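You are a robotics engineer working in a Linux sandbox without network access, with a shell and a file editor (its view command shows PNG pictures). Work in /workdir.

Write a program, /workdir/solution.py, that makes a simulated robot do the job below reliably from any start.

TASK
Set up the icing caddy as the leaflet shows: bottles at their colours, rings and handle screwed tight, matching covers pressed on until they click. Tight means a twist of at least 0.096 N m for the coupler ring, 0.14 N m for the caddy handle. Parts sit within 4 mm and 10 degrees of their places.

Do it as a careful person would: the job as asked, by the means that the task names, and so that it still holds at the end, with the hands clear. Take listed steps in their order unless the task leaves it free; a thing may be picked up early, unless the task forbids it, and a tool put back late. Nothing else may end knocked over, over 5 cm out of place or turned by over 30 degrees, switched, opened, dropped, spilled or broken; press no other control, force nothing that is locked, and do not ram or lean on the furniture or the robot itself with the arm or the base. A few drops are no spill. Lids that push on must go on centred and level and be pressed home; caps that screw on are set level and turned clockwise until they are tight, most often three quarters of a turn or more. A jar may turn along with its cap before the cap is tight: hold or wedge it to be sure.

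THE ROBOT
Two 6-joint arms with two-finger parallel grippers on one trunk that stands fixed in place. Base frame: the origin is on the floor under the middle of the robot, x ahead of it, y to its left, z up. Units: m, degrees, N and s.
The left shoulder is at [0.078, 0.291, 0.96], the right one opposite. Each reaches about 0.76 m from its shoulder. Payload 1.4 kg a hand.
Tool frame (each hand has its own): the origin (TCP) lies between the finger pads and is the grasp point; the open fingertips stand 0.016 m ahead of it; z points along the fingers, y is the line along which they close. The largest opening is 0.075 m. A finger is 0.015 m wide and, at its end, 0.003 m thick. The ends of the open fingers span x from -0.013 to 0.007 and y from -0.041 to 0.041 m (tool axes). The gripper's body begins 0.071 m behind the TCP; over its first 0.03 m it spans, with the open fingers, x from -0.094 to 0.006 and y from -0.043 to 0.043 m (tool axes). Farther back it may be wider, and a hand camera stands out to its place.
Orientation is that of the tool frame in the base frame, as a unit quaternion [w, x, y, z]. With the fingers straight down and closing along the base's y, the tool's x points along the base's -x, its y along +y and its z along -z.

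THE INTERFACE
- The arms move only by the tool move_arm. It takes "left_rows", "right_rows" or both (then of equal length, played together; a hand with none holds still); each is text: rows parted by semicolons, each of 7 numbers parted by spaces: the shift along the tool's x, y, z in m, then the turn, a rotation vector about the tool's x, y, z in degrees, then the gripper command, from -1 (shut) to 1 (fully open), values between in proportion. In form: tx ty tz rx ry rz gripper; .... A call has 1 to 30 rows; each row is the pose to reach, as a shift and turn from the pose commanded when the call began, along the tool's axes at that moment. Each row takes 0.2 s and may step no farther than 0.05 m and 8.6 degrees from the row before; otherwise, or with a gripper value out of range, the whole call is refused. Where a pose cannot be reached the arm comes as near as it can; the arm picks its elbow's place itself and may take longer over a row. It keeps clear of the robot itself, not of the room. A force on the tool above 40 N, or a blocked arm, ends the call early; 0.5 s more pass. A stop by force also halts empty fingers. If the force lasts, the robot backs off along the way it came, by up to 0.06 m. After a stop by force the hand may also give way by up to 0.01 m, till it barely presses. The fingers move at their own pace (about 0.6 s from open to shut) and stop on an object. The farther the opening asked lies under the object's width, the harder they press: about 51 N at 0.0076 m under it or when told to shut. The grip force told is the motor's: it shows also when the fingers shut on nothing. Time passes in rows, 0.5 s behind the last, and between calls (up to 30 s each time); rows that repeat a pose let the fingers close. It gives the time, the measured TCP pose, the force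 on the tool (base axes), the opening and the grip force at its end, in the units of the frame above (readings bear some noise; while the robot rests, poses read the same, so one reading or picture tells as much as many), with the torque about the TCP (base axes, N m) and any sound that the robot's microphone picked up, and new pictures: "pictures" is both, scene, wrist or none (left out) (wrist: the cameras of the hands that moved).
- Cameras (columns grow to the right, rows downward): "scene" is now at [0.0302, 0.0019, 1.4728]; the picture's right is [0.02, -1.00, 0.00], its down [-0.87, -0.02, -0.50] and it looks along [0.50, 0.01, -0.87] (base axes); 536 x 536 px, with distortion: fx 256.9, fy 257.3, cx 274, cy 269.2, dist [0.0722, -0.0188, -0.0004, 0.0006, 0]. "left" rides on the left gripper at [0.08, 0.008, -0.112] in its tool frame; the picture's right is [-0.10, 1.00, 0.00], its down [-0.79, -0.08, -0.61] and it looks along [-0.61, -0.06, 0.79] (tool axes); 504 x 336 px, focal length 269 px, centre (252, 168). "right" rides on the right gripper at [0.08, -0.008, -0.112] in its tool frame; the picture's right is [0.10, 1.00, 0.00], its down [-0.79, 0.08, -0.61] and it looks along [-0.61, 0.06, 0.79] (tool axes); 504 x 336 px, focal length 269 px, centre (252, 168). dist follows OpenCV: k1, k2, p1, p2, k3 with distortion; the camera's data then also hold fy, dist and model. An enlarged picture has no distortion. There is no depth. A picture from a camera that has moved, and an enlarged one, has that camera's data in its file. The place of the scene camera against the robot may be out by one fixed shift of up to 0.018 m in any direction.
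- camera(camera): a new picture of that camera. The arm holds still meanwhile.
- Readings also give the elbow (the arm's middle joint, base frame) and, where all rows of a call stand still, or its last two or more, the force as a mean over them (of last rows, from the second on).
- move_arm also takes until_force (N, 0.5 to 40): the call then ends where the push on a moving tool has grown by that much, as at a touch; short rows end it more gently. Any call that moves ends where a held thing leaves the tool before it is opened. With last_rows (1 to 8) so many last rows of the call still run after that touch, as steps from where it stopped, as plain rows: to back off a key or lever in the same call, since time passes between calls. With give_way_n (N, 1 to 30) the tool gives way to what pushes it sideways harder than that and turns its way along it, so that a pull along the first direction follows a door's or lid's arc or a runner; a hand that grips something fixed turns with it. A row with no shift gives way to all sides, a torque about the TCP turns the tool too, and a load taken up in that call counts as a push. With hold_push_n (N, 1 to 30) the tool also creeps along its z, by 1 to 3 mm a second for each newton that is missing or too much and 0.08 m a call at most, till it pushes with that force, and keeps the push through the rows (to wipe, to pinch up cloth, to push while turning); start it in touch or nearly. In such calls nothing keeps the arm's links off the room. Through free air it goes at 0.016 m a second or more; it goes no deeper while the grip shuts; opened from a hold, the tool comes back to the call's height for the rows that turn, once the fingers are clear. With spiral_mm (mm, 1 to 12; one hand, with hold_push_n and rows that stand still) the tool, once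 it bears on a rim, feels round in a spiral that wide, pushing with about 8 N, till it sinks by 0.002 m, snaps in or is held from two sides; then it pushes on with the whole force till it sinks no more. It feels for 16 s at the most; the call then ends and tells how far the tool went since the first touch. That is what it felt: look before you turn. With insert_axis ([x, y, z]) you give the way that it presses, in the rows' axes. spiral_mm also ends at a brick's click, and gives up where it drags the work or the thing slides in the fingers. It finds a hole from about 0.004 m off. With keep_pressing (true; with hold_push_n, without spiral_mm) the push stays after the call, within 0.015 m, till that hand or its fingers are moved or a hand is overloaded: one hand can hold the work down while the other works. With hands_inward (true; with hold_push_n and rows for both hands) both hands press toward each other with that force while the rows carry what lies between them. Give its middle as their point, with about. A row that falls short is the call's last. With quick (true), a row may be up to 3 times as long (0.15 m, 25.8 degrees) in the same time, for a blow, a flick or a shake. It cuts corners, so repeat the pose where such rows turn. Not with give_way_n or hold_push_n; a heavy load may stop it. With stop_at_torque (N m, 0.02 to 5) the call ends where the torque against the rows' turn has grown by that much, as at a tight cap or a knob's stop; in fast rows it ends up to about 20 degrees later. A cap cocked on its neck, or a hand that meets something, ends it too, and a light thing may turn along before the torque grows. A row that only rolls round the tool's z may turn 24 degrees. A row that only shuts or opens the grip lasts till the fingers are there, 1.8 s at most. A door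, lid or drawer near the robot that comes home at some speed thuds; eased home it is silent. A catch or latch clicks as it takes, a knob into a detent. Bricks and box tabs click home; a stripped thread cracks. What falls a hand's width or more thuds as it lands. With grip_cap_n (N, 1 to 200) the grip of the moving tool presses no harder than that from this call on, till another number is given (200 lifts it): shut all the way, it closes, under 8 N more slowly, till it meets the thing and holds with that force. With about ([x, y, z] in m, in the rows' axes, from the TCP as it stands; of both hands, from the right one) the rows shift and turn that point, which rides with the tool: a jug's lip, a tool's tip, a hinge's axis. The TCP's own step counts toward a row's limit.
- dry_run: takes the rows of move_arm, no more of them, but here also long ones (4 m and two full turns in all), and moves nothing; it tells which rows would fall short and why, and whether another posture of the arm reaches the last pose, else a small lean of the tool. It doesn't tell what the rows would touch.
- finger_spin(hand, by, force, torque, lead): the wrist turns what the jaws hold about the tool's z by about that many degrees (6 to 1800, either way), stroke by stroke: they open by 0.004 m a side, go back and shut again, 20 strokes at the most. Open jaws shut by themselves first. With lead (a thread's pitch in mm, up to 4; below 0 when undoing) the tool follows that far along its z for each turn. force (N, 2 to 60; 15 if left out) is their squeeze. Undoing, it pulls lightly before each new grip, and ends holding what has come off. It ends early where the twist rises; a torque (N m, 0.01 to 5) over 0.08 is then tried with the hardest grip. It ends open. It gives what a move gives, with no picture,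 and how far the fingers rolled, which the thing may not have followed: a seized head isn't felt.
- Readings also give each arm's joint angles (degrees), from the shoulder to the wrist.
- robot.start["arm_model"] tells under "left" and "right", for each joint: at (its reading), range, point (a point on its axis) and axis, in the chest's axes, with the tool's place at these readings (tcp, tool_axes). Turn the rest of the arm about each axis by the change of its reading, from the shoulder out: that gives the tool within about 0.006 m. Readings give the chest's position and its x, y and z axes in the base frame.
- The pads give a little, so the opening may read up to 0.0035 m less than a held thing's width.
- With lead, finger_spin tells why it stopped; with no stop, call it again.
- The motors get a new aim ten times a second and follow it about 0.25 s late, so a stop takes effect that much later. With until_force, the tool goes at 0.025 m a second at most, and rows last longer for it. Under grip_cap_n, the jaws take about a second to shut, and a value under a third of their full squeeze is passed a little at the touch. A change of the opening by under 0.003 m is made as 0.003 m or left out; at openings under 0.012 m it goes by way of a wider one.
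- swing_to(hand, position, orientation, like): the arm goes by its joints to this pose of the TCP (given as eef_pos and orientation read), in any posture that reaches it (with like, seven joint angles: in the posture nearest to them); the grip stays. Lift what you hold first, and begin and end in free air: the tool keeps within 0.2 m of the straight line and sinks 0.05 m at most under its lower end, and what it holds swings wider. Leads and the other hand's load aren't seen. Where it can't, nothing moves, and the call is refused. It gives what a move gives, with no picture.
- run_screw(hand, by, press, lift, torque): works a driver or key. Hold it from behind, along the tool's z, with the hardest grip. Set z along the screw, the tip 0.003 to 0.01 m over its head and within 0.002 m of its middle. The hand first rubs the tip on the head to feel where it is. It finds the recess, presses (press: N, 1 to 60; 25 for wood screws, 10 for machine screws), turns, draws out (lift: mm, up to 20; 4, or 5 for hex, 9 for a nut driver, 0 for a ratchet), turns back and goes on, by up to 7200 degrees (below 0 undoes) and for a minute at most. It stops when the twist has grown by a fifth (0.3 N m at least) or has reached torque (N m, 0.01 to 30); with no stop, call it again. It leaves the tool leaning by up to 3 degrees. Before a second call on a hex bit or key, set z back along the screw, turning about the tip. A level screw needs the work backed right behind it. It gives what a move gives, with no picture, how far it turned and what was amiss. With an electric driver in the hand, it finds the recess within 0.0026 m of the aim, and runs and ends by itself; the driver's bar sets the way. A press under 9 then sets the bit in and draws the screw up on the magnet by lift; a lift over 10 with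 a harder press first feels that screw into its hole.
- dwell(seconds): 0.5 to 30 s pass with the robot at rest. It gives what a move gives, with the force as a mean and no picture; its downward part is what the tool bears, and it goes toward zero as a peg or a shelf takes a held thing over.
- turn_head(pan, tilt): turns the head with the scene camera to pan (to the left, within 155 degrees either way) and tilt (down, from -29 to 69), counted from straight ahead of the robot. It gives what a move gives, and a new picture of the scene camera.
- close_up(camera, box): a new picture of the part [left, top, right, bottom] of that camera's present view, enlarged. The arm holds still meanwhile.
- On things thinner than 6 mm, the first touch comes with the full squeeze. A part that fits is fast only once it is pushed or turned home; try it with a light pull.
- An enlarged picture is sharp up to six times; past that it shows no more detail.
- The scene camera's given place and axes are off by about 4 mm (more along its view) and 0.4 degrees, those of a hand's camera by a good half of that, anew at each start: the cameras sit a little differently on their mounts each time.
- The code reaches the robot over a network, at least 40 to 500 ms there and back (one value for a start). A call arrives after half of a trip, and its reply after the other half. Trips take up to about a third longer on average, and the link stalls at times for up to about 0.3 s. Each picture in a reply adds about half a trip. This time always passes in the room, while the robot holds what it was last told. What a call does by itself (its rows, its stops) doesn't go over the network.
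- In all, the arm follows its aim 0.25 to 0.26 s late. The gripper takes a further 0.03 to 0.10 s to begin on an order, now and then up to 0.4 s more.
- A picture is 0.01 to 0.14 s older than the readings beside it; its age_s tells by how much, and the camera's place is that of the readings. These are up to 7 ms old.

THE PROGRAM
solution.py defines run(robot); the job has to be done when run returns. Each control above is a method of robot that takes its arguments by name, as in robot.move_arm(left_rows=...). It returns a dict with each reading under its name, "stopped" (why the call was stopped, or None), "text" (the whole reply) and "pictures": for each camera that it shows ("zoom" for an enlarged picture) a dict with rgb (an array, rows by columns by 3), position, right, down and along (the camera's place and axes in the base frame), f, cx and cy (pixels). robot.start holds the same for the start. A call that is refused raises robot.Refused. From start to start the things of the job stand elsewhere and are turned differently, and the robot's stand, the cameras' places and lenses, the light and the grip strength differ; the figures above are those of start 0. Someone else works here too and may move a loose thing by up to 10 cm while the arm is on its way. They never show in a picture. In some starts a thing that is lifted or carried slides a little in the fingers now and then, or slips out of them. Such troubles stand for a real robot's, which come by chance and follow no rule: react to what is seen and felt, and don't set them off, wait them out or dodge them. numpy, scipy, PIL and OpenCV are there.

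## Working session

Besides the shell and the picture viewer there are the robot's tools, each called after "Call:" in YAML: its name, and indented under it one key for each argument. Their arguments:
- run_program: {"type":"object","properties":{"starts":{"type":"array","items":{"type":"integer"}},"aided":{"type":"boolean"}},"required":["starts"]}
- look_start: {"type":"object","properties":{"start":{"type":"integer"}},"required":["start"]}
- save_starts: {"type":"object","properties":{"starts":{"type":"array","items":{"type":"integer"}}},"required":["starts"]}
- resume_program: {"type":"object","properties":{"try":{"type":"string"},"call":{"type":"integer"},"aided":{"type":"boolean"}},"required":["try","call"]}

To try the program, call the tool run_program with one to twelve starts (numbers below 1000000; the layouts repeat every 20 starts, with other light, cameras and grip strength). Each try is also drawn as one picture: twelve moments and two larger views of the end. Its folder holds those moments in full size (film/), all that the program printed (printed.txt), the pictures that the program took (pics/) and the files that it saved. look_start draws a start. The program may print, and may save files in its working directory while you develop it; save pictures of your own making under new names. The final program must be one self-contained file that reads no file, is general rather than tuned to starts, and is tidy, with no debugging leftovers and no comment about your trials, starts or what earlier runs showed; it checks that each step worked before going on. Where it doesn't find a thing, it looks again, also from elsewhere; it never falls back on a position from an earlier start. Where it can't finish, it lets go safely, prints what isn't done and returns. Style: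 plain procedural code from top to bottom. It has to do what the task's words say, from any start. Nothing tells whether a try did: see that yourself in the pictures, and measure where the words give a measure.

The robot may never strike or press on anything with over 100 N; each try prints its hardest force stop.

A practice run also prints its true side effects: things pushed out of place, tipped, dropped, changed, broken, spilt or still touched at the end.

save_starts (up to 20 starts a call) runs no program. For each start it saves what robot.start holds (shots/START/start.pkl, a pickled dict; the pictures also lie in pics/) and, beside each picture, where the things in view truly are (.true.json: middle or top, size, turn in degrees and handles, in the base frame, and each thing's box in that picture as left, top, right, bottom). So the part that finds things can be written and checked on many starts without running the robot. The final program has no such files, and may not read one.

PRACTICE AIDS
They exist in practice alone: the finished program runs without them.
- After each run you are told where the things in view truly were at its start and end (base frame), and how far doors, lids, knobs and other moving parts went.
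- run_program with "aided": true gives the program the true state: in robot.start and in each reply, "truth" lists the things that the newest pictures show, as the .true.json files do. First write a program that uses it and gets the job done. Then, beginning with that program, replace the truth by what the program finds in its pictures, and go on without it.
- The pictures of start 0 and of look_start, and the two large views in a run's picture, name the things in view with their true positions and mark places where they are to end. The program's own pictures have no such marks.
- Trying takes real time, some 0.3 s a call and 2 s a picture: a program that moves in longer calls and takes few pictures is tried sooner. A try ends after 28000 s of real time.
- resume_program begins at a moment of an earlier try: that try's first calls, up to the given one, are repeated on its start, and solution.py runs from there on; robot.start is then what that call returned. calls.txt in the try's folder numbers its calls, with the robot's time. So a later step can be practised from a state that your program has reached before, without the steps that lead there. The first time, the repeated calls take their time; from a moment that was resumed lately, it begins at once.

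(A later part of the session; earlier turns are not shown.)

```bash
cd /workdir && cat my/src/j_hand.py my/src/k_job.py
```

```text
# ---------------------------------------------------------------- taking and putting

GRIP_FORCE = 35


def set_fingers(arm, opening, force=GRIP_FORCE):
    arm.opening = opening
    send(arm, arm.aim[None], grip_cap_n=force)


def opening_for(tools, width, part):
    """The opening with most room on both sides of the fingers."""
    openings = np.minimum(width + np.array([20, 16, 12, 9, 6]) * MM, 75 * MM)
    things = everything(part)
    rooms = [min(hand_room(tools, opening, things, floor=False).min() + 1 * MM, (opening - width) / 2) for opening in openings]
    return openings[np.argmax(np.round(rooms, 3))]


def sight_part(arm, part):
    """Looks at a part with the hand camera. Gives its pose as this hand finds it."""
    shape, others = part.shape, screens(part)
    picture = hand_look(arm, apply(part.pose, shape.middle), shape.size + 20 * MM)
    frames = [part.pose] + best_scans(picture, shape, [part.pose], 12 * MM, 1, others=others)
    prior = rest_doubt(part, part.pose, 3) + doubt([0, 0, 2], 0)
    found = max((fit([picture], shape, part.pose, prior, 4 * MM, others, start=frame) for frame in frames),
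                key=lambda one: one.support)
    note(picture, [(part.shape, found.pose)], "part")
    say("  part", name(part), round(found.support, 2), found.count, (found.pivot - apply(part.pose, part.shape.middle)) / MM, turn_vector(found.pose[:3, :3] @ part.pose[:3, :3].T) / DEG)
    if found.support < 0.42:
        state.misses.append((part.kind, apply(part.pose, shape.middle)))
        part.pose, part.perched = part.pose if part.seat else None, False
        raise Trouble(f"the {name(part)} is not where it was")
    return found.pose


def approach(arm, part, tool, grip):
    """Brings the open fingers round the part, after a close look at it. Gives the part's pose."""
    set_fingers(arm, opening_for(line(backed(tool, grip.back), tool, 20 * MM), grip.width, part))
    travel(arm, joints_for(arm, backed(tool, grip.back))[0])
    frame = sight_part(arm, part)
    rise = (apply(frame, part.shape.middle) - apply(part.pose, part.shape.middle))[2]
    tool = frame @ inverse(part.pose) @ tool
    skin = apply(tool, hand_skin(arm.opening))
    tool = shifted(tool, UP * max((ground(skin) + rise - skin[:, 2]).max() + 1.5 * MM, 0))
    arm.retreat = backed(tool, grip.back)
    reach(arm, tool, 1.5 * MM)
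    return frame


def squeeze(arm, part, width, force=GRIP_FORCE):
    set_fingers(arm, 0, force)
    say("  width", round(arm.width / MM, 1), round(width / MM, 1))
    if not -5 * MM < arm.width - width < 4 * MM:
        raise Trouble(f"the fingers did not get the {name(part)}")


def centred(shape, grip):
    """The part's pose in the tool's frame, once the fingers have pushed it into the middle between them."""
    by_ends = abs(grip[1, 2]) > 0.7
    across = grip[:3, :3] @ unit(grip[1, :3] * ([0, 0, 1] if by_ends else [1, 1, 0]))
    point = apply(grip, shape.middle if by_ends else UP * np.clip(inverse(grip)[2, 3], 0, shape.height))
    return shifted(turned(grip, between(across, np.array([0, 1, 0])), point), [0, -point[1], 0])


def pick(part, leg):
    arm = leg.arm
    frame = approach(arm, part, leg.pick, leg.grip)
    grip = centred(part.shape, inverse(tool_of(arm)) @ frame)
    squeeze(arm, part, leg.grip.width)
    arm.held, arm.hold, arm.grip, arm.retreat, part.perched = part, leg.grip, grip, None, False
    glide(arm, shifted(tool_of(arm), UP * LIFT), fade=False)


def held_pose(arm):
    return tool_of(arm) @ arm.grip


def sight_held(arm, picture):
    """Measures how the part lies in the fingers: it can slide and turn between them, but hardly sideways."""
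    part, tool = arm.held, tool_of(arm)
    expected = tool @ arm.grip
    fits = []
    for angle in (0, 10, -10, 22, -22, 40, -40):
        prior = doubt([2 + abs(angle), 0.7, 2 + abs(angle)], [0.7, 2 + abs(angle), 0.7], tool[:3, :3])
        start = turned(expected, tool[:3, 1] * angle * DEG, tool[:3, 3])
        start = best_scans(picture, part.shape, [start], 10 * MM, 1)[0] if angle else start
        fits.append(fit([picture], part.shape, expected, prior, 4 * MM, screens(), tool[:3, 3], start))
        if fits[0].support > 0.55:
            break
    found = max(fits, key=lambda one: one.support)
    change = inverse(tool) @ found.pose @ inverse(arm.grip)
    say("  held", round(found.support, 2), found.count, len(fits), change[:3, 3] / MM, turn_vector(change[:3, :3]) / DEG)
    if found.support > 0.3:
        arm.grip = inverse(tool) @ found.pose
    return found.pose


def aligned(frame, goal, square):
    """The goal, spun about its axis to come nearest to the frame; a square part only by quarter turns."""
    near = turn(between(frame[:3, 2], goal[:3, 2])) @ frame[:3, :3]
    spin = turn_vector(goal[:3, :3].T @ near)[2]
    return goal @ pose(axes=turn(UP * (np.round(spin / (np.pi / 2)) * np.pi / 2 if square else spin)))


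def let_go(arm):
    """Opens the fingers, at first only a little so that a round part cannot roll off, and draws them out."""
    part, tool, width = arm.held, tool_of(arm), arm.width + 1 * MM
    part.pose = held_pose(arm)
    way = line(tool, backed(tool, arm.hold.back), 20 * MM)
    arm.held, arm.retreat = None, way[-1]
    if tilt_of(part.pose) > 45 * DEG:
        set_fingers(arm, width + 4 * MM)
        state.robot.dwell(seconds=2)
    set_fingers(arm, opening_for(way, width, part))
    withdraw(arm)


def withdraw(arm):
    """Takes the hand out the way it came, as far as the arm can follow."""
    way = line(tool_of(arm), arm.retreat, 6 * MM)
    arm.retreat, arm.push = None, np.zeros(3)
    within = np.cumprod(joints_for(arm, shifted(way, arm.trim))[1] > -2 * DEG) > 0
    if within.any():
        trace(arm, way[within])


def put_down(arm, tool, frame):
    """Puts the held part on the ground, to be taken anew with another grip."""
    part = arm.held
    travel(arm, joints_for(arm, shifted(tool, UP * LIFT))[0])
    picture = hand_look(arm, apply(held_pose(arm), part.shape.middle), part.shape.size + 15 * MM)
    sight_held(arm, picture)
    note(picture, [(part.shape, held_pose(arm))], "held")
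    tool = settle(part.shape, aligned(held_pose(arm), frame, arm.hold.flat)) @ inverse(arm.grip)
    reach(arm, shifted(tool, UP * 6 * MM), 2 * MM)
    glide(arm, tool, 2 * MM, push=-UP * 0.8)
    say("  put", (tool_of(arm) - tool)[:3, 3] / MM)
    let_go(arm)
    part.pose = settle(part.shape, part.pose)


# ---------------------------------------------------------------- fitting a part

def joined(things):
    """Several things as one shape, in the world frame."""
    edges = [np.column_stack([apply(one.pose, one.shape.edges[:, :3]),
                              (one.shape.edges[:, 3:12].reshape(-1, 3) @ one.pose[:3, :3].T).reshape(-1, 9),
                              one.shape.edges[:, 12]]) for one in things]
    return Record(edges=np.vstack(edges), hulls=hulls_of(things))


def find_seat(picture, seat, part, frame):
    """The seat's pose in a picture, by what it is made of; the part at the frame hides some of that."""
    mouth = apply(seat.pose, UP * seat.depth)
    others = screens(part, *seat.base) + placed(part.shape.hulls, frame)
    found = fit([picture], joined(seat.base), np.eye(4), doubt(2, 0.4), 3.5 * MM, others, mouth)
    note(picture, [(part.shape, frame), (joined(seat.base), found.pose)], "seat")
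    say("  seat", round(found.support, 2), found.count, (found.pivot - mouth) / MM)
    return shifted(seat.pose, found.pivot - mouth if found.support > 0.3 else np.zeros(3))


def sight_seat(arm, seat):
    """Sees the held part and its seat in one picture. Gives the pose that the part is to reach."""
    part, mouth = arm.held, apply(seat.pose, UP * seat.depth)
    between_both = (held_pose(arm)[:3, 3] + mouth) / 2 + UP * min(part.shape.height, 0.06) / 4
    picture = hand_look(arm, between_both, seat.view)
    sight_held(arm, picture)
    return aligned(held_pose(arm), find_seat(picture, seat, part, held_pose(arm)), arm.hold.flat)


def lower(arm, goal, height, force=0):
    """Takes the held part straight to a height over its goal. Gives the height that it has reached."""
    glide(arm, shifted(goal, UP * height) @ inverse(arm.grip), 2 * MM, push=-UP * force)
    say("  lower", round(height / MM, 1), force, (held_pose(arm) - goal)[:3, 3] / MM)
    return held_pose(arm)[2, 3] - goal[2, 3]


def insert(arm, tool, seat):
    """Sets the held part on its seat, by sight first and then by feel. Gives its pose there."""
    travel(arm, joints_for(arm, shifted(tool, UP * seat.lift))[0])
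    hover = seat.depth + 5 * MM
    for nudge in np.array([[0, 0, 0], [0, 0, 0], [1.5, 0, 0], [-0.8, 1.3, 0], [-0.8, -1.3, 0]]) * MM:
        for _ in range(2):
            goal = shifted(sight_seat(arm, seat), nudge)
            if hand_room((goal @ inverse(arm.grip))[None], arm.width + 4 * MM, everything())[0] < -2 * MM:
                raise Trouble(f"the {name(arm.held)} lies badly in the fingers")
            arm.retreat = shifted(goal, UP * seat.lift) @ inverse(arm.grip)
            reach(arm, shifted(goal, UP * hover) @ inverse(arm.grip))
        entered = lower(arm, goal, seat.depth - 6 * MM) < seat.depth - 2.5 * MM
        if entered and any(abs(lower(arm, goal, 0, force)) < 3 * MM for force in (1.5, 4)):
            return goal
        lower(arm, goal, hover)
    raise Trouble(f"the {name(arm.held)} does not go on its seat")


def foot_offset(arm, height):
    """How far the held handle's foot is from the stud's axis, by the head camera, if it is at that height."""
    shape, frame = arm.held.shape, held_pose(arm)
    picture = head_look(state.caddy.pose[:3, 3] + UP * 30 * MM, 0.06)
    track_caddy(picture, placed(shape.hulls, frame))
    stud, others, frame[2, 3] = state.caddy.pose[:3, 3], screens(), height
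    fits = [fit([picture], shape, frame, doubt([8, 8, 0.05], 0.7), 3 * MM, others, frame[:3, 3], start)
            for start in [frame] + best_scans(picture, shape, [frame], 15 * MM, 1, others=others)]
    found = max(fits, key=lambda one: one.support)
    note(picture, [(shape, found.pose)], "foot")
    say("  foot", round(found.support, 2), found.count, (found.pivot - stud) / MM, (found.pivot - frame[:3, 3]) / MM, between(UP, found.pose[:3, 2]) / DEG)
    if found.support < 0.35:
        raise Trouble("the handle's foot cannot be seen")
    return (found.pivot - stud) * [1, 1, 0]


def mount(arm, tool, seat):
    """Puts the handle over the stud. When it lands on the stud's top instead, the aim is set right by that miss."""
    travel(arm, joints_for(arm, shifted(tool, UP * seat.lift))[0])
    floor, jitter = seat.pose[2, 3], np.random.default_rng(0)
    for attempt in range(21):
        if attempt % 7 == 0:
            sight_held(arm, hand_look(arm, apply(tool_of(arm), arm.grip[:3, 3] / 3), seat.view))
            goal = aligned(held_pose(arm), seat.pose, False)
            arm.retreat = shifted(goal, UP * seat.lift) @ inverse(arm.grip)
            reach(arm, shifted(goal, UP * (seat.depth + 12 * MM)) @ inverse(arm.grip))
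            foot = held_pose(arm)[:3, 3]
            goal = shifted(goal, (foot - goal[:3, 3]) * [1, 1, 0] - foot_offset(arm, foot[2]))
        lower(arm, goal, seat.depth + 6 * MM)
        sunk = lower(arm, goal, seat.depth - 2 * MM, 0.6) < seat.depth - 3 * MM
        if sunk:
            lower(arm, goal, 0, 2)
        miss = foot_offset(arm, floor if sunk else floor + seat.depth)
        if sunk and norm(miss) < 3 * MM:
            return goal
        caught = lower(arm, goal, seat.depth + 6 * MM) < seat.depth - 3 * MM
        if caught:
            lower(arm, goal, 0, 1)
            return goal
        scatter = jitter.normal(0, 0.1 * MM * (attempt % 7), 3) * [1, 1, 0]
        goal = shifted(goal, scatter - 0.65 * miss / max(norm(miss) / (6 * MM), 1))
    raise Trouble("the handle does not go on the stud")


def press(arm, goal):
    """Presses the held cover harder and harder, till it clicks."""
    for force in range(8, 33, 4):
        if not state.clicks:
            lower(arm, goal, 0, force)
    lower(arm, goal, 0, 1)
    if not state.clicks:
        raise Trouble(f"the {name(arm.held)} does not click")


def sits(picture, part, seat):
    """Whether the picture shows the part upright on its seat. Gives also the part's pose, if it is seen."""
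    expected = aligned(part.pose, find_seat(picture, seat, part, part.pose), False)
    fits = [fit([picture], part.shape, expected, doubt(2, 3), 4 * MM, screens(part), start=start)
            for start in (expected, part.pose)]
    found = max(fits, key=lambda one: one.support)
    offset = found.pivot - apply(expected, part.shape.middle)
    note(picture, [(part.shape, found.pose)], "sits")
    say("  sits", picture.camera, round(found.support, 2), found.count, offset / MM, round(tilt_of(found.pose) / DEG, 1))
    good = found.support > 0.35 and norm(offset) < 3.5 * MM and tilt_of(found.pose) < 8 * DEG
    return good, found.pose if found.support > 0.45 else None


def book(part, seat):
    part.seat, part.pose, part.perched, part.fast = seat, seat.pose, False, not seat.thread


def check_seated(arm, part, seat):
    """Books the part as seated if either camera shows it so; else it counts as loose again."""
    middle, half = apply(part.pose, part.shape.middle), part.shape.size + 25 * MM
    good, frame = sits(hand_look(arm, middle, half), part, seat)
    if not good:
        park(arm)
        good = sits(head_look(middle, half), part, seat)[0]
    if not good:
        part.pose, part.perched = frame, frame is not None
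        raise Trouble(f"the {name(part)} does not sit in its place")
    book(part, seat)


# ---------------------------------------------------------------- screwing

def spun(frame, spin):
    return frame @ pose(axes=turn(UP * spin))


def orbit(arm, frame, tool, start, end, sink=0, **options):
    """Carries the tool, given in the frame, round that frame's axis from one spin to another."""
    share = np.linspace(0, 1, int(abs(end - start) / (7 * DEG)) + 2)[1:, None]
    trace(arm, frame @ pose(-UP * sink * share, turn(UP * (start + share * (end - start)))) @ tool, **options)


def best_stroke(part):
    """The arm and the grip with the longest stroke round the part, and the spins at which it begins and ends."""
    grips = [grip for grip in grips_for(part.kind) if grip.fitting and grip.cost < 1.3 and grip.tool[0, 2] > -0.01]
    spans = np.array([free_turns(arm, grips, part, part.pose) for arm in state.arms])
    costs = np.array([[[grip.cost + 2 * part.failed.count((arm.side, "screw"))] for grip in grips] for arm in state.arms])
    side, index, spin = np.unravel_index((np.minimum(spans, 200 * DEG) - 30 * DEG * costs).argmax(), spans.shape)
    first = spin * 2 * np.pi / len(SPINS)
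    return state.arms[side], grips[index], first, first - spans[side, index, spin]


def stroke(arm, frame, tool, start, end, thread, push):
    """Turns clockwise piece by piece, till the twist rises. Gives the spin reached and whether it rose."""
    spins = np.linspace(start, end, int((start - end) / (40 * DEG)) + 2)
    lead = thread.pitch / (2 * np.pi)
    for before, after in zip(spins, spins[1:]):
        orbit(arm, shifted(frame, UP * lead * (before - start)), tool, before, after, lead * (before - after),
              push=-UP * push, fade=False)
        say("   twist", round(after / DEG), arm.torque[2], (inverse(frame) @ tool_of(arm) @ inverse(tool) @ pose(UP * tool[2, 3]))[:3, 3] / MM - UP * tool[2, 3] / MM)
        if arm.torque[2] > thread.twist:
            return after, True
    return end, False


def sight_height(arm, part, frame):
    """Where the screwed part is, as this hand finds it, and how high it still is over its tight place."""
    picture = hand_look(arm, apply(frame, UP * max(part.shape.height - 30 * MM, 0)), 45 * MM)
    home = shifted(part.seat.pose, -UP * part.seat.thread.length)
    if part.kind == "ring":
        home = shifted(find_seat(picture, part.seat, part, frame), -UP * part.seat.thread.length)
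    found = fit([picture], part.shape, frame, doubt([1, 1, 3], 0.3), 4 * MM, screens(part))
    note(picture, [(part.shape, found.pose)], "height")
    say("  height", round(found.support, 2), found.count, (found.pose - frame)[:3, 3] / MM, round((found.pose - home)[2, 3] / MM, 1))
    if found.support > 0.4:
        frame = shifted(frame, UP * (found.pose - frame)[2, 3])
    return frame, (frame - home)[2, 3]


def screw(part):
    """Turns the part on its thread till two strokes running meet the twist of a tight part at the thread's end."""
    thread = part.seat.thread
    arm, grip, first, last = best_stroke(part)
    say("SCREW", name(part), arm.side, round(np.arcsin(grip.tool[0, 2]) / DEG), round((first - last) / DEG))
    park(state.arms[arm is state.arms[0]])
    spin, swept, rises = (first + last) / 2, 0, 0
    frame = approach(arm, part, spun(part.pose, spin) @ grip.tool, grip)
    opening = min(arm.opening, grip.width + 14 * MM)
    for _ in range(int(2 * (thread.length / thread.pitch + 1) * 2 * np.pi / max(first - last, 45 * DEG))):
        squeeze(arm, part, grip.width, thread.squeeze)
        arm.retreat = None
        reached, rose = stroke(arm, frame, grip.tool, spin, last, thread, 1.5 * (swept < np.pi and not rises))
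        swept += spin - reached
        if arm.push.any():
            glide(arm, tool_of(arm))
        frame = shifted(frame, UP * thread.pitch * (reached - spin) / (2 * np.pi) * (not rose))
        set_fingers(arm, opening)
        rises = rises + 1 if rose else 0
        spin = (first + last) / 2 if rises else first
        orbit(arm, frame, grip.tool, reached, spin)
        arm.retreat = backed(tool_of(arm), grip.back)
        frame, height = sight_height(arm, part, frame)
        part.pose = shifted(part.seat.pose, UP * np.clip(height - thread.length, -thread.length, 0))
        tell(part)
        if rises >= 2:
            break
    withdraw(arm)
    if rises < 2 or height > thread.slack:
        part.failed.append((arm.side, "screw"))
        raise Trouble(f"the {name(part)} is not tight")
    part.pose, part.fast = shifted(part.seat.pose, -UP * thread.length), True


# ---------------------------------------------------------------- the job

# In mm: how high a part's foot is over the caddy's top when it is set on, how deep it goes in or over,
# from how high it is brought, and half of what a picture of it takes in.
SEATS = {"brush": (-24.5, 24.5, 38, 70), "bottle": (-24.5, 24.5, 38, 90), "tip": (75.8, 10.4, 25, 40),
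         "ring": (73.7, 40, 54, 45), "cover": (82, 31.7, 46, 50), "handle": (4.2, 10, 131, 100)}
# The squeeze lets the fingers slip well before a thread would strip; the twist is the reading of a tight part.
THREADS = {"ring": Record(length=10 * MM, pitch=3.3 * MM, slack=3 * MM, squeeze=17, twist=0.19),
           "handle": Record(length=4.2 * MM, pitch=1 * MM, slack=4.5 * MM, squeeze=35, twist=0.2)}


def seat_for(kind, colour):
    height, depth, lift, view = np.array(SEATS[kind]) * MM
    spot = state.sockets[colour] if colour else BRUSH_HOLE * (kind == "brush")
    stack = [part for part in state.parts if colour and part.seat and part.seat.colour == colour]
    return Record(colour=colour, base=stack or [state.caddy], pose=state.caddy.pose @ pose(spot + UP * height),
                  depth=depth, lift=lift, view=view, thread=THREADS.get(kind))


def seated(kind, colour):
    return next((part for part in state.parts if part.kind == kind and part.seat and part.seat.colour == colour), None)


def choose(kind, colour):
    """The loose part of this kind that is easiest to take."""
    parts = [part for part in state.parts if part.kind == kind and part.colour in (None, colour) and not part.seat]
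    if all(part.pose is None for part in parts):
        parts[0].pose = look_around(parts[0])
    return min((part for part in parts if part.pose is not None),
               key=lambda part: (not part.perched, len(part.failed), tilt_of(part.pose) > 0.3, part.pose[0, 3]))


def landed(part, seat):
    """Looks whether a part that left the fingers has fallen on its seat."""
    part.pose = seat.pose
    good, frame = sits(head_look(apply(seat.pose, part.shape.middle), part.shape.size), part, seat)
    part.pose, part.perched = frame, frame is not None
    if frame is not None and good and (part.kind != "cover" or state.clicks):
        book(part, seat)
    return part.seat is not None


def bring(kind, colour):
    """Takes a part and fits it, or else puts it down so that it can be taken with a better grip."""
    survey()
    seat, slipped, state.slipped = seat_for(kind, colour), state.slipped, None
    if slipped and slipped.pose is None and landed(slipped, seat):
        return
    part = choose(kind, colour)
    leg = plan(part, seat)
    arm = leg.arm
    park(state.arms[arm is state.arms[0]])
    part.failed.append((arm.side, leg.grip.tool))
    pick(part, leg)
    state.clicks = 0
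    if leg.last:
        goal = (mount if kind == "handle" else insert)(arm, leg.put, seat)
        if kind == "cover":
            press(arm, goal)
        let_go(arm)
        check_seated(arm, part, seat_for(kind, colour))
        tell(part)
    else:
        put_down(arm, leg.put, leg.frame)
    part.failed.pop()


def recover():
    """Leaves both hands empty and clear of the work."""
    for arm in state.arms:
        arm.push = np.zeros(3)
        if not arm.held and arm.opening < arm.width:
            set_fingers(arm, min(arm.width + 14 * MM, 75 * MM))
        if arm.retreat is not None:
            withdraw(arm)
        if arm.held:
            put_down(arm, *spare_place(arm))


def attempt(action, *arguments):
    """Runs an action from a clear start. Tells whether it went through."""
    try:
        recover()
        action(*arguments)
        return True
    except (Trouble, state.robot.Refused) as trouble:
        print(f"Setback: {trouble}.")
        return False


def insist(action, *arguments):
    return any(attempt(action, *arguments) for _ in range(4))


def do_step(kind, colour):
    """Works at one place till its part is there and fast. Tells whether it is."""
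    for _ in range(12):
        part = seated(kind, colour)
        checkpoint(kind, colour)
        attempt(screw, part) if part else attempt(bring, kind, colour)
        part = seated(kind, colour)
        if part and part.fast:
            return True
    return False


def park_both():
    for arm in state.arms:
        park(arm)


def prepare(robot):
    """Finds the things and learns the arms' errors. Tells whether that worked."""
    state.robot, state.clicks, state.slipped, state.table = robot, 0, None, 0.76
    state.parts, state.misses, state.white = [], [], {}
    state.arms = [make_arm(robot.start, side) for side in SIDES]
    state.fixtures = [thing("stand", box(215, 500, -300, 0, spacing=0.1), pose((-0.035, 0, 0.91)))]
    if not (insist(park_both) and insist(find_caddy) and insist(find_fixtures)):
        return False
    state.parts = [thing(kind, SHAPES[kind], None, colour) for kind in ("bottle", "cover") for colour in COLOURS]
    state.parts += [thing(kind, SHAPES[kind], None) for kind in ["handle", "brush"] + ["tip"] * 4 + ["ring"] * 4]
    return insist(survey) and all(insist(calibrate, arm) for arm in state.arms)


def steps():
    """The leaflet's steps. Far sockets come first, and of those the one across from where such parts lie."""
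    out = [("brush", None)]
    for kind in ("bottle", "tip", "ring", "cover"):
        side = np.sign(sum((part.pose - state.caddy.pose)[1, 3] for part in state.parts
                           if part.kind == kind and part.pose is not None))
        out += [(kind, colour) for colour in sorted(COLOURS, key=lambda one: state.sockets[one] @ [-2, side, 0])]
    return out + [("handle", None)]


def work():
    todo = [step for step in steps() if not (seated(*step) and seated(*step).fast)]
    while todo and do_step(*todo[0]):
        todo.pop(0)
    insist(park_both)
    print("Not done: " + ", ".join(f"{kind} at {colour}" if colour else kind for kind, colour in todo) if todo else "Done.")


def run(robot):
    if prepare(robot):
        work()
    else:
        print("Not done: nothing is set up, as the caddy could not be found or measured.")
```

```bash
cd /workdir && cat my/src/h_find.py; cat my/dbg.py; cat my/build.sh
```

```text
# ---------------------------------------------------------------- finding the things on the table

COLOURS = ("red", "yellow", "green", "blue")
# Hue and its spread in degrees, the range of saturation, the range of brightness against the tray's.
PAINTS = {"red": (0, 14, 0.42, 1, 0.2, 9), "yellow": (50, 14, 0.53, 1, 0.2, 9), "green": (130, 35, 0.27, 1, 0.2, 9),
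          "blue": (212, 25, 0.4, 1, 0.2, 9), "handle": (6, 15, 0.15, 0.7, 0, 1.25), "brush": (0, 181, -1, 0.3, 0, 0.65),
          "ring": (0, 181, -1, 2, 0, 0.8), "tip": (0, 181, -1, 2, 0, 9)}
# The tilts in degrees at which a part comes to rest.
RESTS = {"bottle": (0, 52, 64, 77, 90), "handle": (0, 82, 87, 93), "cover": (0, 90, 180), "ring": (0, 180),
         "brush": (0, 90), "tip": (0, 108)}
FOUND = 0.38


def over(fixture, points):
    local = apply(inverse(fixture.pose), points)
    return (abs(local[..., :2]) < fixture.shape.corners.max(0)[:2]).all(-1)


def ground(points):
    """The height of what lies under the points: the table, the tray or the caddy."""
    return state.table + TRAY_HEIGHT * over(state.tray, points) + CADDY_HEIGHT * over(state.caddy, points)


def settle(shape, frame, way=UP):
    """Moves the frame along the given way till the shape rests on the ground."""
    for _ in range(2):
        points = apply(frame, shape.edges[:, :3])
        frame = shifted(frame, way / way[2] * (ground(points) - points[:, 2]).max())
    return frame


def silhouette(picture, pieces, frame, grow=0):
    mask = np.zeros(picture.lab.shape[:2], np.uint8)
    for piece in pieces:
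        pixels = np.clip(project(picture, apply(frame, piece)) - 0.5, -9000, 9000)
        cv2.fillConvexPoly(mask, cv2.convexHull(np.int32(pixels * 16)), 1, shift=4)
    return (cv2.dilate if grow > 0 else cv2.erode)(mask, np.ones((3, 3)), iterations=abs(grow)) > 0


def note_white(picture):
    """Takes the tray's grey as the measure of this camera's colours."""
    bare = silhouette(picture, TRAY.pieces, state.tray.pose) & ~silhouette(picture, CADDY.pieces, state.caddy.pose)
    if bare.mean() > 0.04:
        state.white[picture.camera] = np.median(picture.rgb[bare], axis=0)


def painted(picture, paint):
    centre, spread, dull, vivid, dark, bright = PAINTS[paint]
    white = state.white.get(picture.camera, state.white["scene"])
    hue, saturation, value = cv2.split(cv2.cvtColor(picture.rgb / white, cv2.COLOR_RGB2HSV))
    return ((abs((hue - centre + 180) % 360 - 180) < spread) & (dull < saturation) & (saturation < vivid)
            & (dark < value) & (value < bright))


def find_fixtures():
    """Finds the tray and the leaflet, and reads the colour of each socket's label."""
    caddy = state.caddy.pose
    wide = head_look(apply(caddy, [0.15, 0, 0]), 0.42)
    frames = [caddy @ pose((0, 0, -CADDY_HEIGHT), turn(UP * yaw * DEG)) for yaw in np.arange(-6, 6.1, 0.5)]
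    frame = best_scans(wide, TRAY, frames, 0.06, 1)[0]
    state.tray = thing("tray", TRAY, fit([wide], TRAY, frame, doubt([5, 5, 0.01], [0.01, 0.01, 1])).pose)
    frames = [pose((caddy[0, 3] + x, caddy[1, 3], state.table), turn(UP * yaw * DEG) @ turn([0, 30 * DEG, 0]))
              for x in (0.2, 0.24, 0.28) for yaw in range(-20, 21)]
    fits = [fit([wide], LEAFLET, frame, doubt([20, 20, 1], [0.1, 2, 3]), 6 * MM, pivot=frame[:3, 3])
            for frame in best_scans(wide, LEAFLET, frames, 0.08, 6)]
    state.leaflet = thing("leaflet", LEAFLET, max(fits, key=lambda one: one.support).pose)
    state.fixtures += [state.tray, state.leaflet, thing("holder", HOLDER, state.tray.pose @ pose(HOLDER_PLACE)),
                       thing("peg", PEG, state.tray.pose @ pose(PEG_PLACE))]
    note_white(wide)
    shares = [sample(painted(wide, colour).astype(np.float32), project(wide, apply(caddy, LABELS))) for colour in COLOURS]
    state.sockets = dict(zip(COLOURS, SOCKETS[linear_sum_assignment(shares, maximize=True)[1]]))


def rest_axes(kind):
    """The ways in which a part may stand or lie."""
    count = int(150 * SHAPES[kind].size ** 0.5)
    axes = []
    for tilt in RESTS[kind]:
        rolls = (0,) if kind != "bottle" else (0, 45) if tilt else range(0, 90, 15)
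        axes += [turn(UP * azimuth) @ turn([0, tilt * DEG, 0]) @ turn(UP * roll * DEG) for roll in rolls
                 for azimuth in np.linspace(0, 2 * np.pi, count if tilt % 180 else 1, endpoint=False)]
    return np.array(axes)


def rest_doubt(part, frame, shift):
    """How far a part at rest may be from where it is expected. A round part has no spin to find."""
    upright = abs(frame[2, 2]) > 0.999
    tilt = 0.3 if upright else shift
    return (doubt([shift, shift, 1 if upright else shift / 3], 0)
            + doubt(0, [tilt, tilt, 8 if part.kind == "bottle" else 0.1], frame[:3, :3]))


def screens(*but):
    """What may hide a part; the tray is lowered a little so that it does not hide the foot of what stands on it."""
    return (hulls_of([one for one in everything(*but) if one.kind not in ("tray", "stand", "peg")])
            + placed(TRAY.hulls, shifted(state.tray.pose, -2.5 * MM * UP)))


def judge(picture, part, frame, shift=8):
    """Fits the part to the picture, starting at the frame, and marks it for its edges and its paint."""
    shape, eye = part.shape, picture.pose[:3, 3]
    found = fit([picture], shape, frame, rest_doubt(part, frame, shift), 5 * MM, screens(part))
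    found.pose = settle(shape, found.pose, found.pivot - eye)
    found.seen = found.count / len(outline(shape, found.pose, eye))
    misses = sum(kind == part.kind and norm(point - found.pivot) < 12 * MM for kind, point in state.misses)
    found.mark = found.support * min(found.seen / 0.6, 1) * 0.8 ** misses
    if part.colour or part.kind == "handle":
        mask, body = painted(picture, part.colour or part.kind), silhouette(picture, shape.pieces[:1], found.pose)
        halo = silhouette(picture, shape.pieces, found.pose, 7) & ~silhouette(picture, shape.pieces, found.pose, 3)
        found.mark *= min(mask[body].sum() / (0.6 * body.sum() + 1), 1) * (1 - mask[halo].sum() / (halo.sum() + 1))
    return found


def unexplained(picture, part):
    """The pixels that no known thing accounts for."""
    taken = np.zeros(picture.lab.shape[:2], bool)
    for one in everything(part):
        if one.kind not in ("tray", "stand", "holder") and (one.kind, part.kind) != ("leaflet", "bottle"):
            taken |= silhouette(picture, one.shape.pieces, one.pose, 2)
    rim = np.zeros(taken.shape, np.uint8)
    for pixel in visible_edges(picture, TRAY, state.tray.pose, [])[1]:
        cv2.circle(rim, pixel.astype(int), 3, 1, -1)
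    return ~taken & (rim == 0)


def guesses(picture, part, spots, radius):
    """Scores and frames of the part's best outlines round each of the spots."""
    shape, eye = part.shape, picture.pose[:3, 3]
    free = unexplained(picture, part)
    mask = painted(picture, part.colour or part.kind) & free
    near_paint = cv2.dilate(mask.astype(np.float32), np.ones((5, 5))) if part.kind != "ring" else 1
    field = edge_field(picture, 1.5) * np.float32(free * (0.35 + 0.65 * near_paint))[..., None]
    axes, results = rest_axes(part.kind), []
    for spot in spots:
        scale = picture.f / norm(spot - eye)
        left, top = np.maximum(project(picture, spot + UP * shape.size / 2) - radius * scale, 0).astype(int)
        area = mask[top:, left:][:int(2 * radius * scale), :int(2 * radius * scale)].sum() / scale ** 2
        if area < min(0.45 * shape.size, 0.025 if part.colour else 0.011) ** 2:
            continue
        frames = pose(spot - axes @ shape.middle, axes)
        frames[:, 2, 3] += ground(spot) - apply(frames, shape.corners)[..., 2].min(1)
        results += [scan(picture, field, shape, frame, radius) for frame in frames]
    return [(score, picture, frame) for score, frame in results]


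def search(part, pictures):
    """Looks for a part all over the table, leaving out what is known to be something else."""
    spots = np.mgrid[-0.24:0.34:0.08, -0.36:0.37:0.08, -0.03:0:1].reshape(3, -1).T + state.caddy.pose[:3, 3]
    offsets = np.array([abs(project(picture, spots) / picture.lab.shape[1::-1] - 0.5).max(1) for picture in pictures])
    results = []
    for index, picture in enumerate(pictures):
        results += guesses(picture, part, spots[(offsets.argmin(0) == index) & (offsets[index] < 0.55)], 0.045)
    best, tried = Record(mark=0), np.full((1, 6), np.inf)
    for _, picture, frame in sorted(results, key=lambda r: -r[0]):
        middle = apply(frame, part.shape.middle)
        key = np.r_[middle / part.shape.size * 3, frame[:3, 2] * 5]
        on_table = (abs(apply(inverse(state.tray.pose), middle)[:2]) < [0.27, 0.38]).all()
        if on_table and len(tried) <= 24 and norm(tried - key).min() > 1:
            tried = np.vstack([tried, key])
            found = judge(picture, part, settle(part.shape, frame, middle - picture.pose[:3, 3]))
            best = max(best, found, key=lambda one: one.mark)
    return best


def track_caddy(picture, screen=()):
    """Follows the caddy, with all that sits in it, if it has been pushed."""
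    before, others = state.caddy.pose, screens(state.caddy) + list(screen)
    prior = doubt([5, 5, 0.01], [0.01, 0.01, 3])
    found = fit([picture], CADDY, before, prior, 5 * MM, others)
    if found.support < 0.45:
        frames = best_scans(picture, CADDY, [before @ pose(axes=turn(UP * yaw * DEG)) for yaw in range(-30, 31, 3)], 0.11, 3)
        found = max([found] + [fit([picture], CADDY, frame, prior) for frame in frames], key=lambda one: one.support)
    say("  caddy", round(found.support, 2), found.count, (found.pose - before)[:3, 3] / MM, round(turn_vector(found.pose[:3, :3] @ before[:3, :3].T)[2] / DEG, 2))
    if found.support > 0.45:
        state.caddy.pose, change = found.pose, found.pose @ inverse(before)
        for part in state.parts:
            if part.seat:
                part.pose, part.seat.pose = change @ part.pose, change @ part.seat.pose


def tiles():
    return [state.caddy.pose[:3, 3] + [x, y, 0] for x in (-0.12, 0.16) for y in (-0.27, 0, 0.27)]


def survey():
    """Checks in the head camera that each loose part is where it was, and looks for those that are not."""
    for arm in state.arms:
        park(arm)
    track_caddy(head_look(state.caddy.pose[:3, 3], 0.15))
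    picture_of = functools.cache(lambda index: head_look(tiles()[index], 0.2))
    missing = []
    for part in state.parts:
        if part.seat or part.perched:
            continue
        if part.pose is None:
            missing.append((part, None))
            continue
        found = judge(picture_of(norm(tiles() - apply(part.pose, part.shape.middle)).argmin()), part, part.pose)
        if found.mark > FOUND:
            part.pose = found.pose
        else:
            say("check", name(part), round(found.mark, 2), round(found.seen, 2))
            missing.append((part, part.pose if found.mark > 0.2 or found.seen < 0.4 else None))
    for part, _ in missing:
        part.pose = None
    for part, faint in missing:
        found = search(part, [picture_of(index) for index in range(len(tiles()))])
        part.pose = found.pose if found.mark > FOUND + 0.1 * (faint is not None) else faint
        say("search", name(part), round(found.mark, 2), part.pose is not None and (part.pose[:3, 3], tilt_of(part.pose) // DEG))


def look_around(part):
    """Looks for a part with the hand cameras, from several places over the table."""
    best = Record(mark=0)
    for spot in tiles():
        arm, other = state.arms if spot[1] > 0 else state.arms[::-1]
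        for joints in views_of(arm, spot - UP * 30 * MM, 2):
            park(other)
            travel(arm, joints)
            best = max(best, search(part, [hand_look(arm, spot - UP * 30 * MM, 0.17)]), key=lambda one: one.mark)
            say("around", name(part), round(best.mark, 2))
            if best.mark > 0.6:
                return best.pose
    if best.mark < FOUND:
        raise Trouble(f"the {name(part)} was not found")
    return best.pose



# ======== development only
import pickle, time, traceback
np.set_printoptions(precision=2, suppress=True, linewidth=200)
_print = print
def print(*a):
    with open('say.txt', 'a') as f: _print(*a, file=f)
    if str(a[0]).startswith(('Done', 'Not done', 'real time')): _print(*a)
class Logged:
    def __init__(s, robot):
        s.r = robot; s.start = robot.start; s.Refused = robot.Refused; s.log = [('start', {}, s.strip(robot.start))]; s.truth = robot.start.get('truth'); s.last = robot.start; s.waited = 0
    def strip(s, r):
        r = dict(r)
        if 'pictures' in r: r['pictures'] = {k: {**v, 'rgb': cv2.imencode('.png', v['rgb'])[1]} for k, v in r['pictures'].items()}
        return r
    def __getattr__(s, name):
        def call(**k):
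            t = time.time()
            try: r = getattr(s.r, name)(**k)
            except s.Refused as e:
                s.log.append((name, k, {'refused': str(e)})); print('REFUSED', name, e); raise
            s.waited += time.time() - t
            s.log.append((name, k, s.strip(r)))
            if 't' in r: s.last = r
            if r.get('truth') is not None: s.truth = r['truth']
            if r.get('stopped') or any('out of reach' in key for key in r): print(f'  [{len(s.log)-1}] STOP', r.get('stopped'), [key for key in r if 'reach' in key])
            for key in r:
                if 'sound' in key or 'micro' in key or 'heard' in key: print(f'  [{len(s.log)-1}]', key, r[key])
            return r
        return call
def say(*a): print(f'[{len(state.robot.log)-1}]', *a)
_run = run
def run(robot):
    logged = robot if type(robot).__name__ == 'Replay' else Logged(robot); t = time.time()
    try:
        if 'experiment' in globals(): experiment(logged)
        elif resumed(logged): work()
        else: _run(logged)
    except Exception: print(traceback.format_exc()[-1500:])
    finally:
        print('real time', round(time.time() - t), 'robot', round(logged.waited), 'calls', len(logged.log), 'sim', logged.last['t'])
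        if logged is not robot: pickle.dump(logged.log, open('log.pkl', 'wb'))
import base64, os, zlib
RESUMES = None
def checkpoint(*label):
    r = state.robot
    if type(r).__name__ == 'Replay': return
    d = {k: v for k, v in state.__dict__.items() if k != 'robot'}
    os.makedirs('ck', exist_ok=True); n = len(r.log) - 1 + getattr(state, 'offset', 0)
    pickle.dump(d, open(f'ck/{n}.pkl', 'wb')); print(f'=== CHECKPOINT {n}', *label, 't', round(r.last['t']))
def resumed(robot):
    if RESUMES is None or robot.start['t'] < 1: return False
    RESUME = RESUMES[min(RESUMES, key=lambda t: abs(t - robot.start['t']))]
    state.__dict__.update(pickle.loads(zlib.decompress(base64.b64decode(RESUME[1])))); state.robot = robot; state.offset = RESUME[0]
    for p in state.parts: p.shape = SHAPES[p.kind]
    return True
def note(picture, items, label):
    im = cv2.resize((np.clip(picture.rgb, 0, 1) ** 0.8 * 255).astype(np.uint8)[..., ::-1], None, fx=1.5, fy=1.5, interpolation=cv2.INTER_CUBIC)
    for (shape, frame), col in zip(items, [(255, 0, 255), (255, 255, 0), (0, 255, 0)]):
        for u, v in (visible_edges(picture, shape, frame, [])[1] * 1.5).astype(int): im[max(v - 1, 0):v + 1, max(u - 1, 0):u + 1] = col
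    os.makedirs('dbg', exist_ok=True); n = len(state.robot.log) - 1
    cv2.imwrite(f'dbg/{n:04d}_{label}.jpg', im)
    pickle.dump((picture.pose, picture.blockers, [f for s, f in items]), open(f'dbg/{n:04d}_{label}.pkl', 'wb'))
def tell(part):
    held = [a for a in state.arms if a.held is part]; mid = apply(held_pose(held[0]) if held else part.pose, part.shape.middle)
    say('   TRUTH', [(t['centre'], t['yaw'], t['tilt']) for t in state.robot.truth or [] if t['name'].endswith(part.kind) and norm(np.array(t['centre']) - mid) < 0.04], 'believed', (mid / MM).round())
_attempt = attempt
def attempt(action, *arguments):
    try: return _attempt(action, *arguments)
    except Exception:
        print('EXCEPTION', traceback.format_exc()[-1200:]); state.crashes = getattr(state, 'crashes', 0) + 1
        if state.crashes > 3: raise
        return False

_do_step = do_step
def do_step(kind, colour):
    if _do_step(kind, colour): return True
    print('Not done (skipped):', kind, colour); state.skips = getattr(state, 'skips', 0) + 1
    return False
#!/bin/bash
# build.sh            -> final program; build.sh dbg -> with logging; build.sh x1 -> experiment my/x1.py with logging
cd /workdir
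if [ -z "$1" ]; then cat my/src/*.py | grep -vE '^\s*(say|note|tell|checkpoint)\(' | sed -e :a -e '/^\n*$/{$d;N;ba' -e '}' > solution.py
elif [ "$1" = dbg ]; then cat my/src/*.py my/dbg.py > solution.py
else cat my/src/*.py my/$1.py my/dbg.py > solution.py; fi
python3 my/lint.py; wc -l solution.py
```

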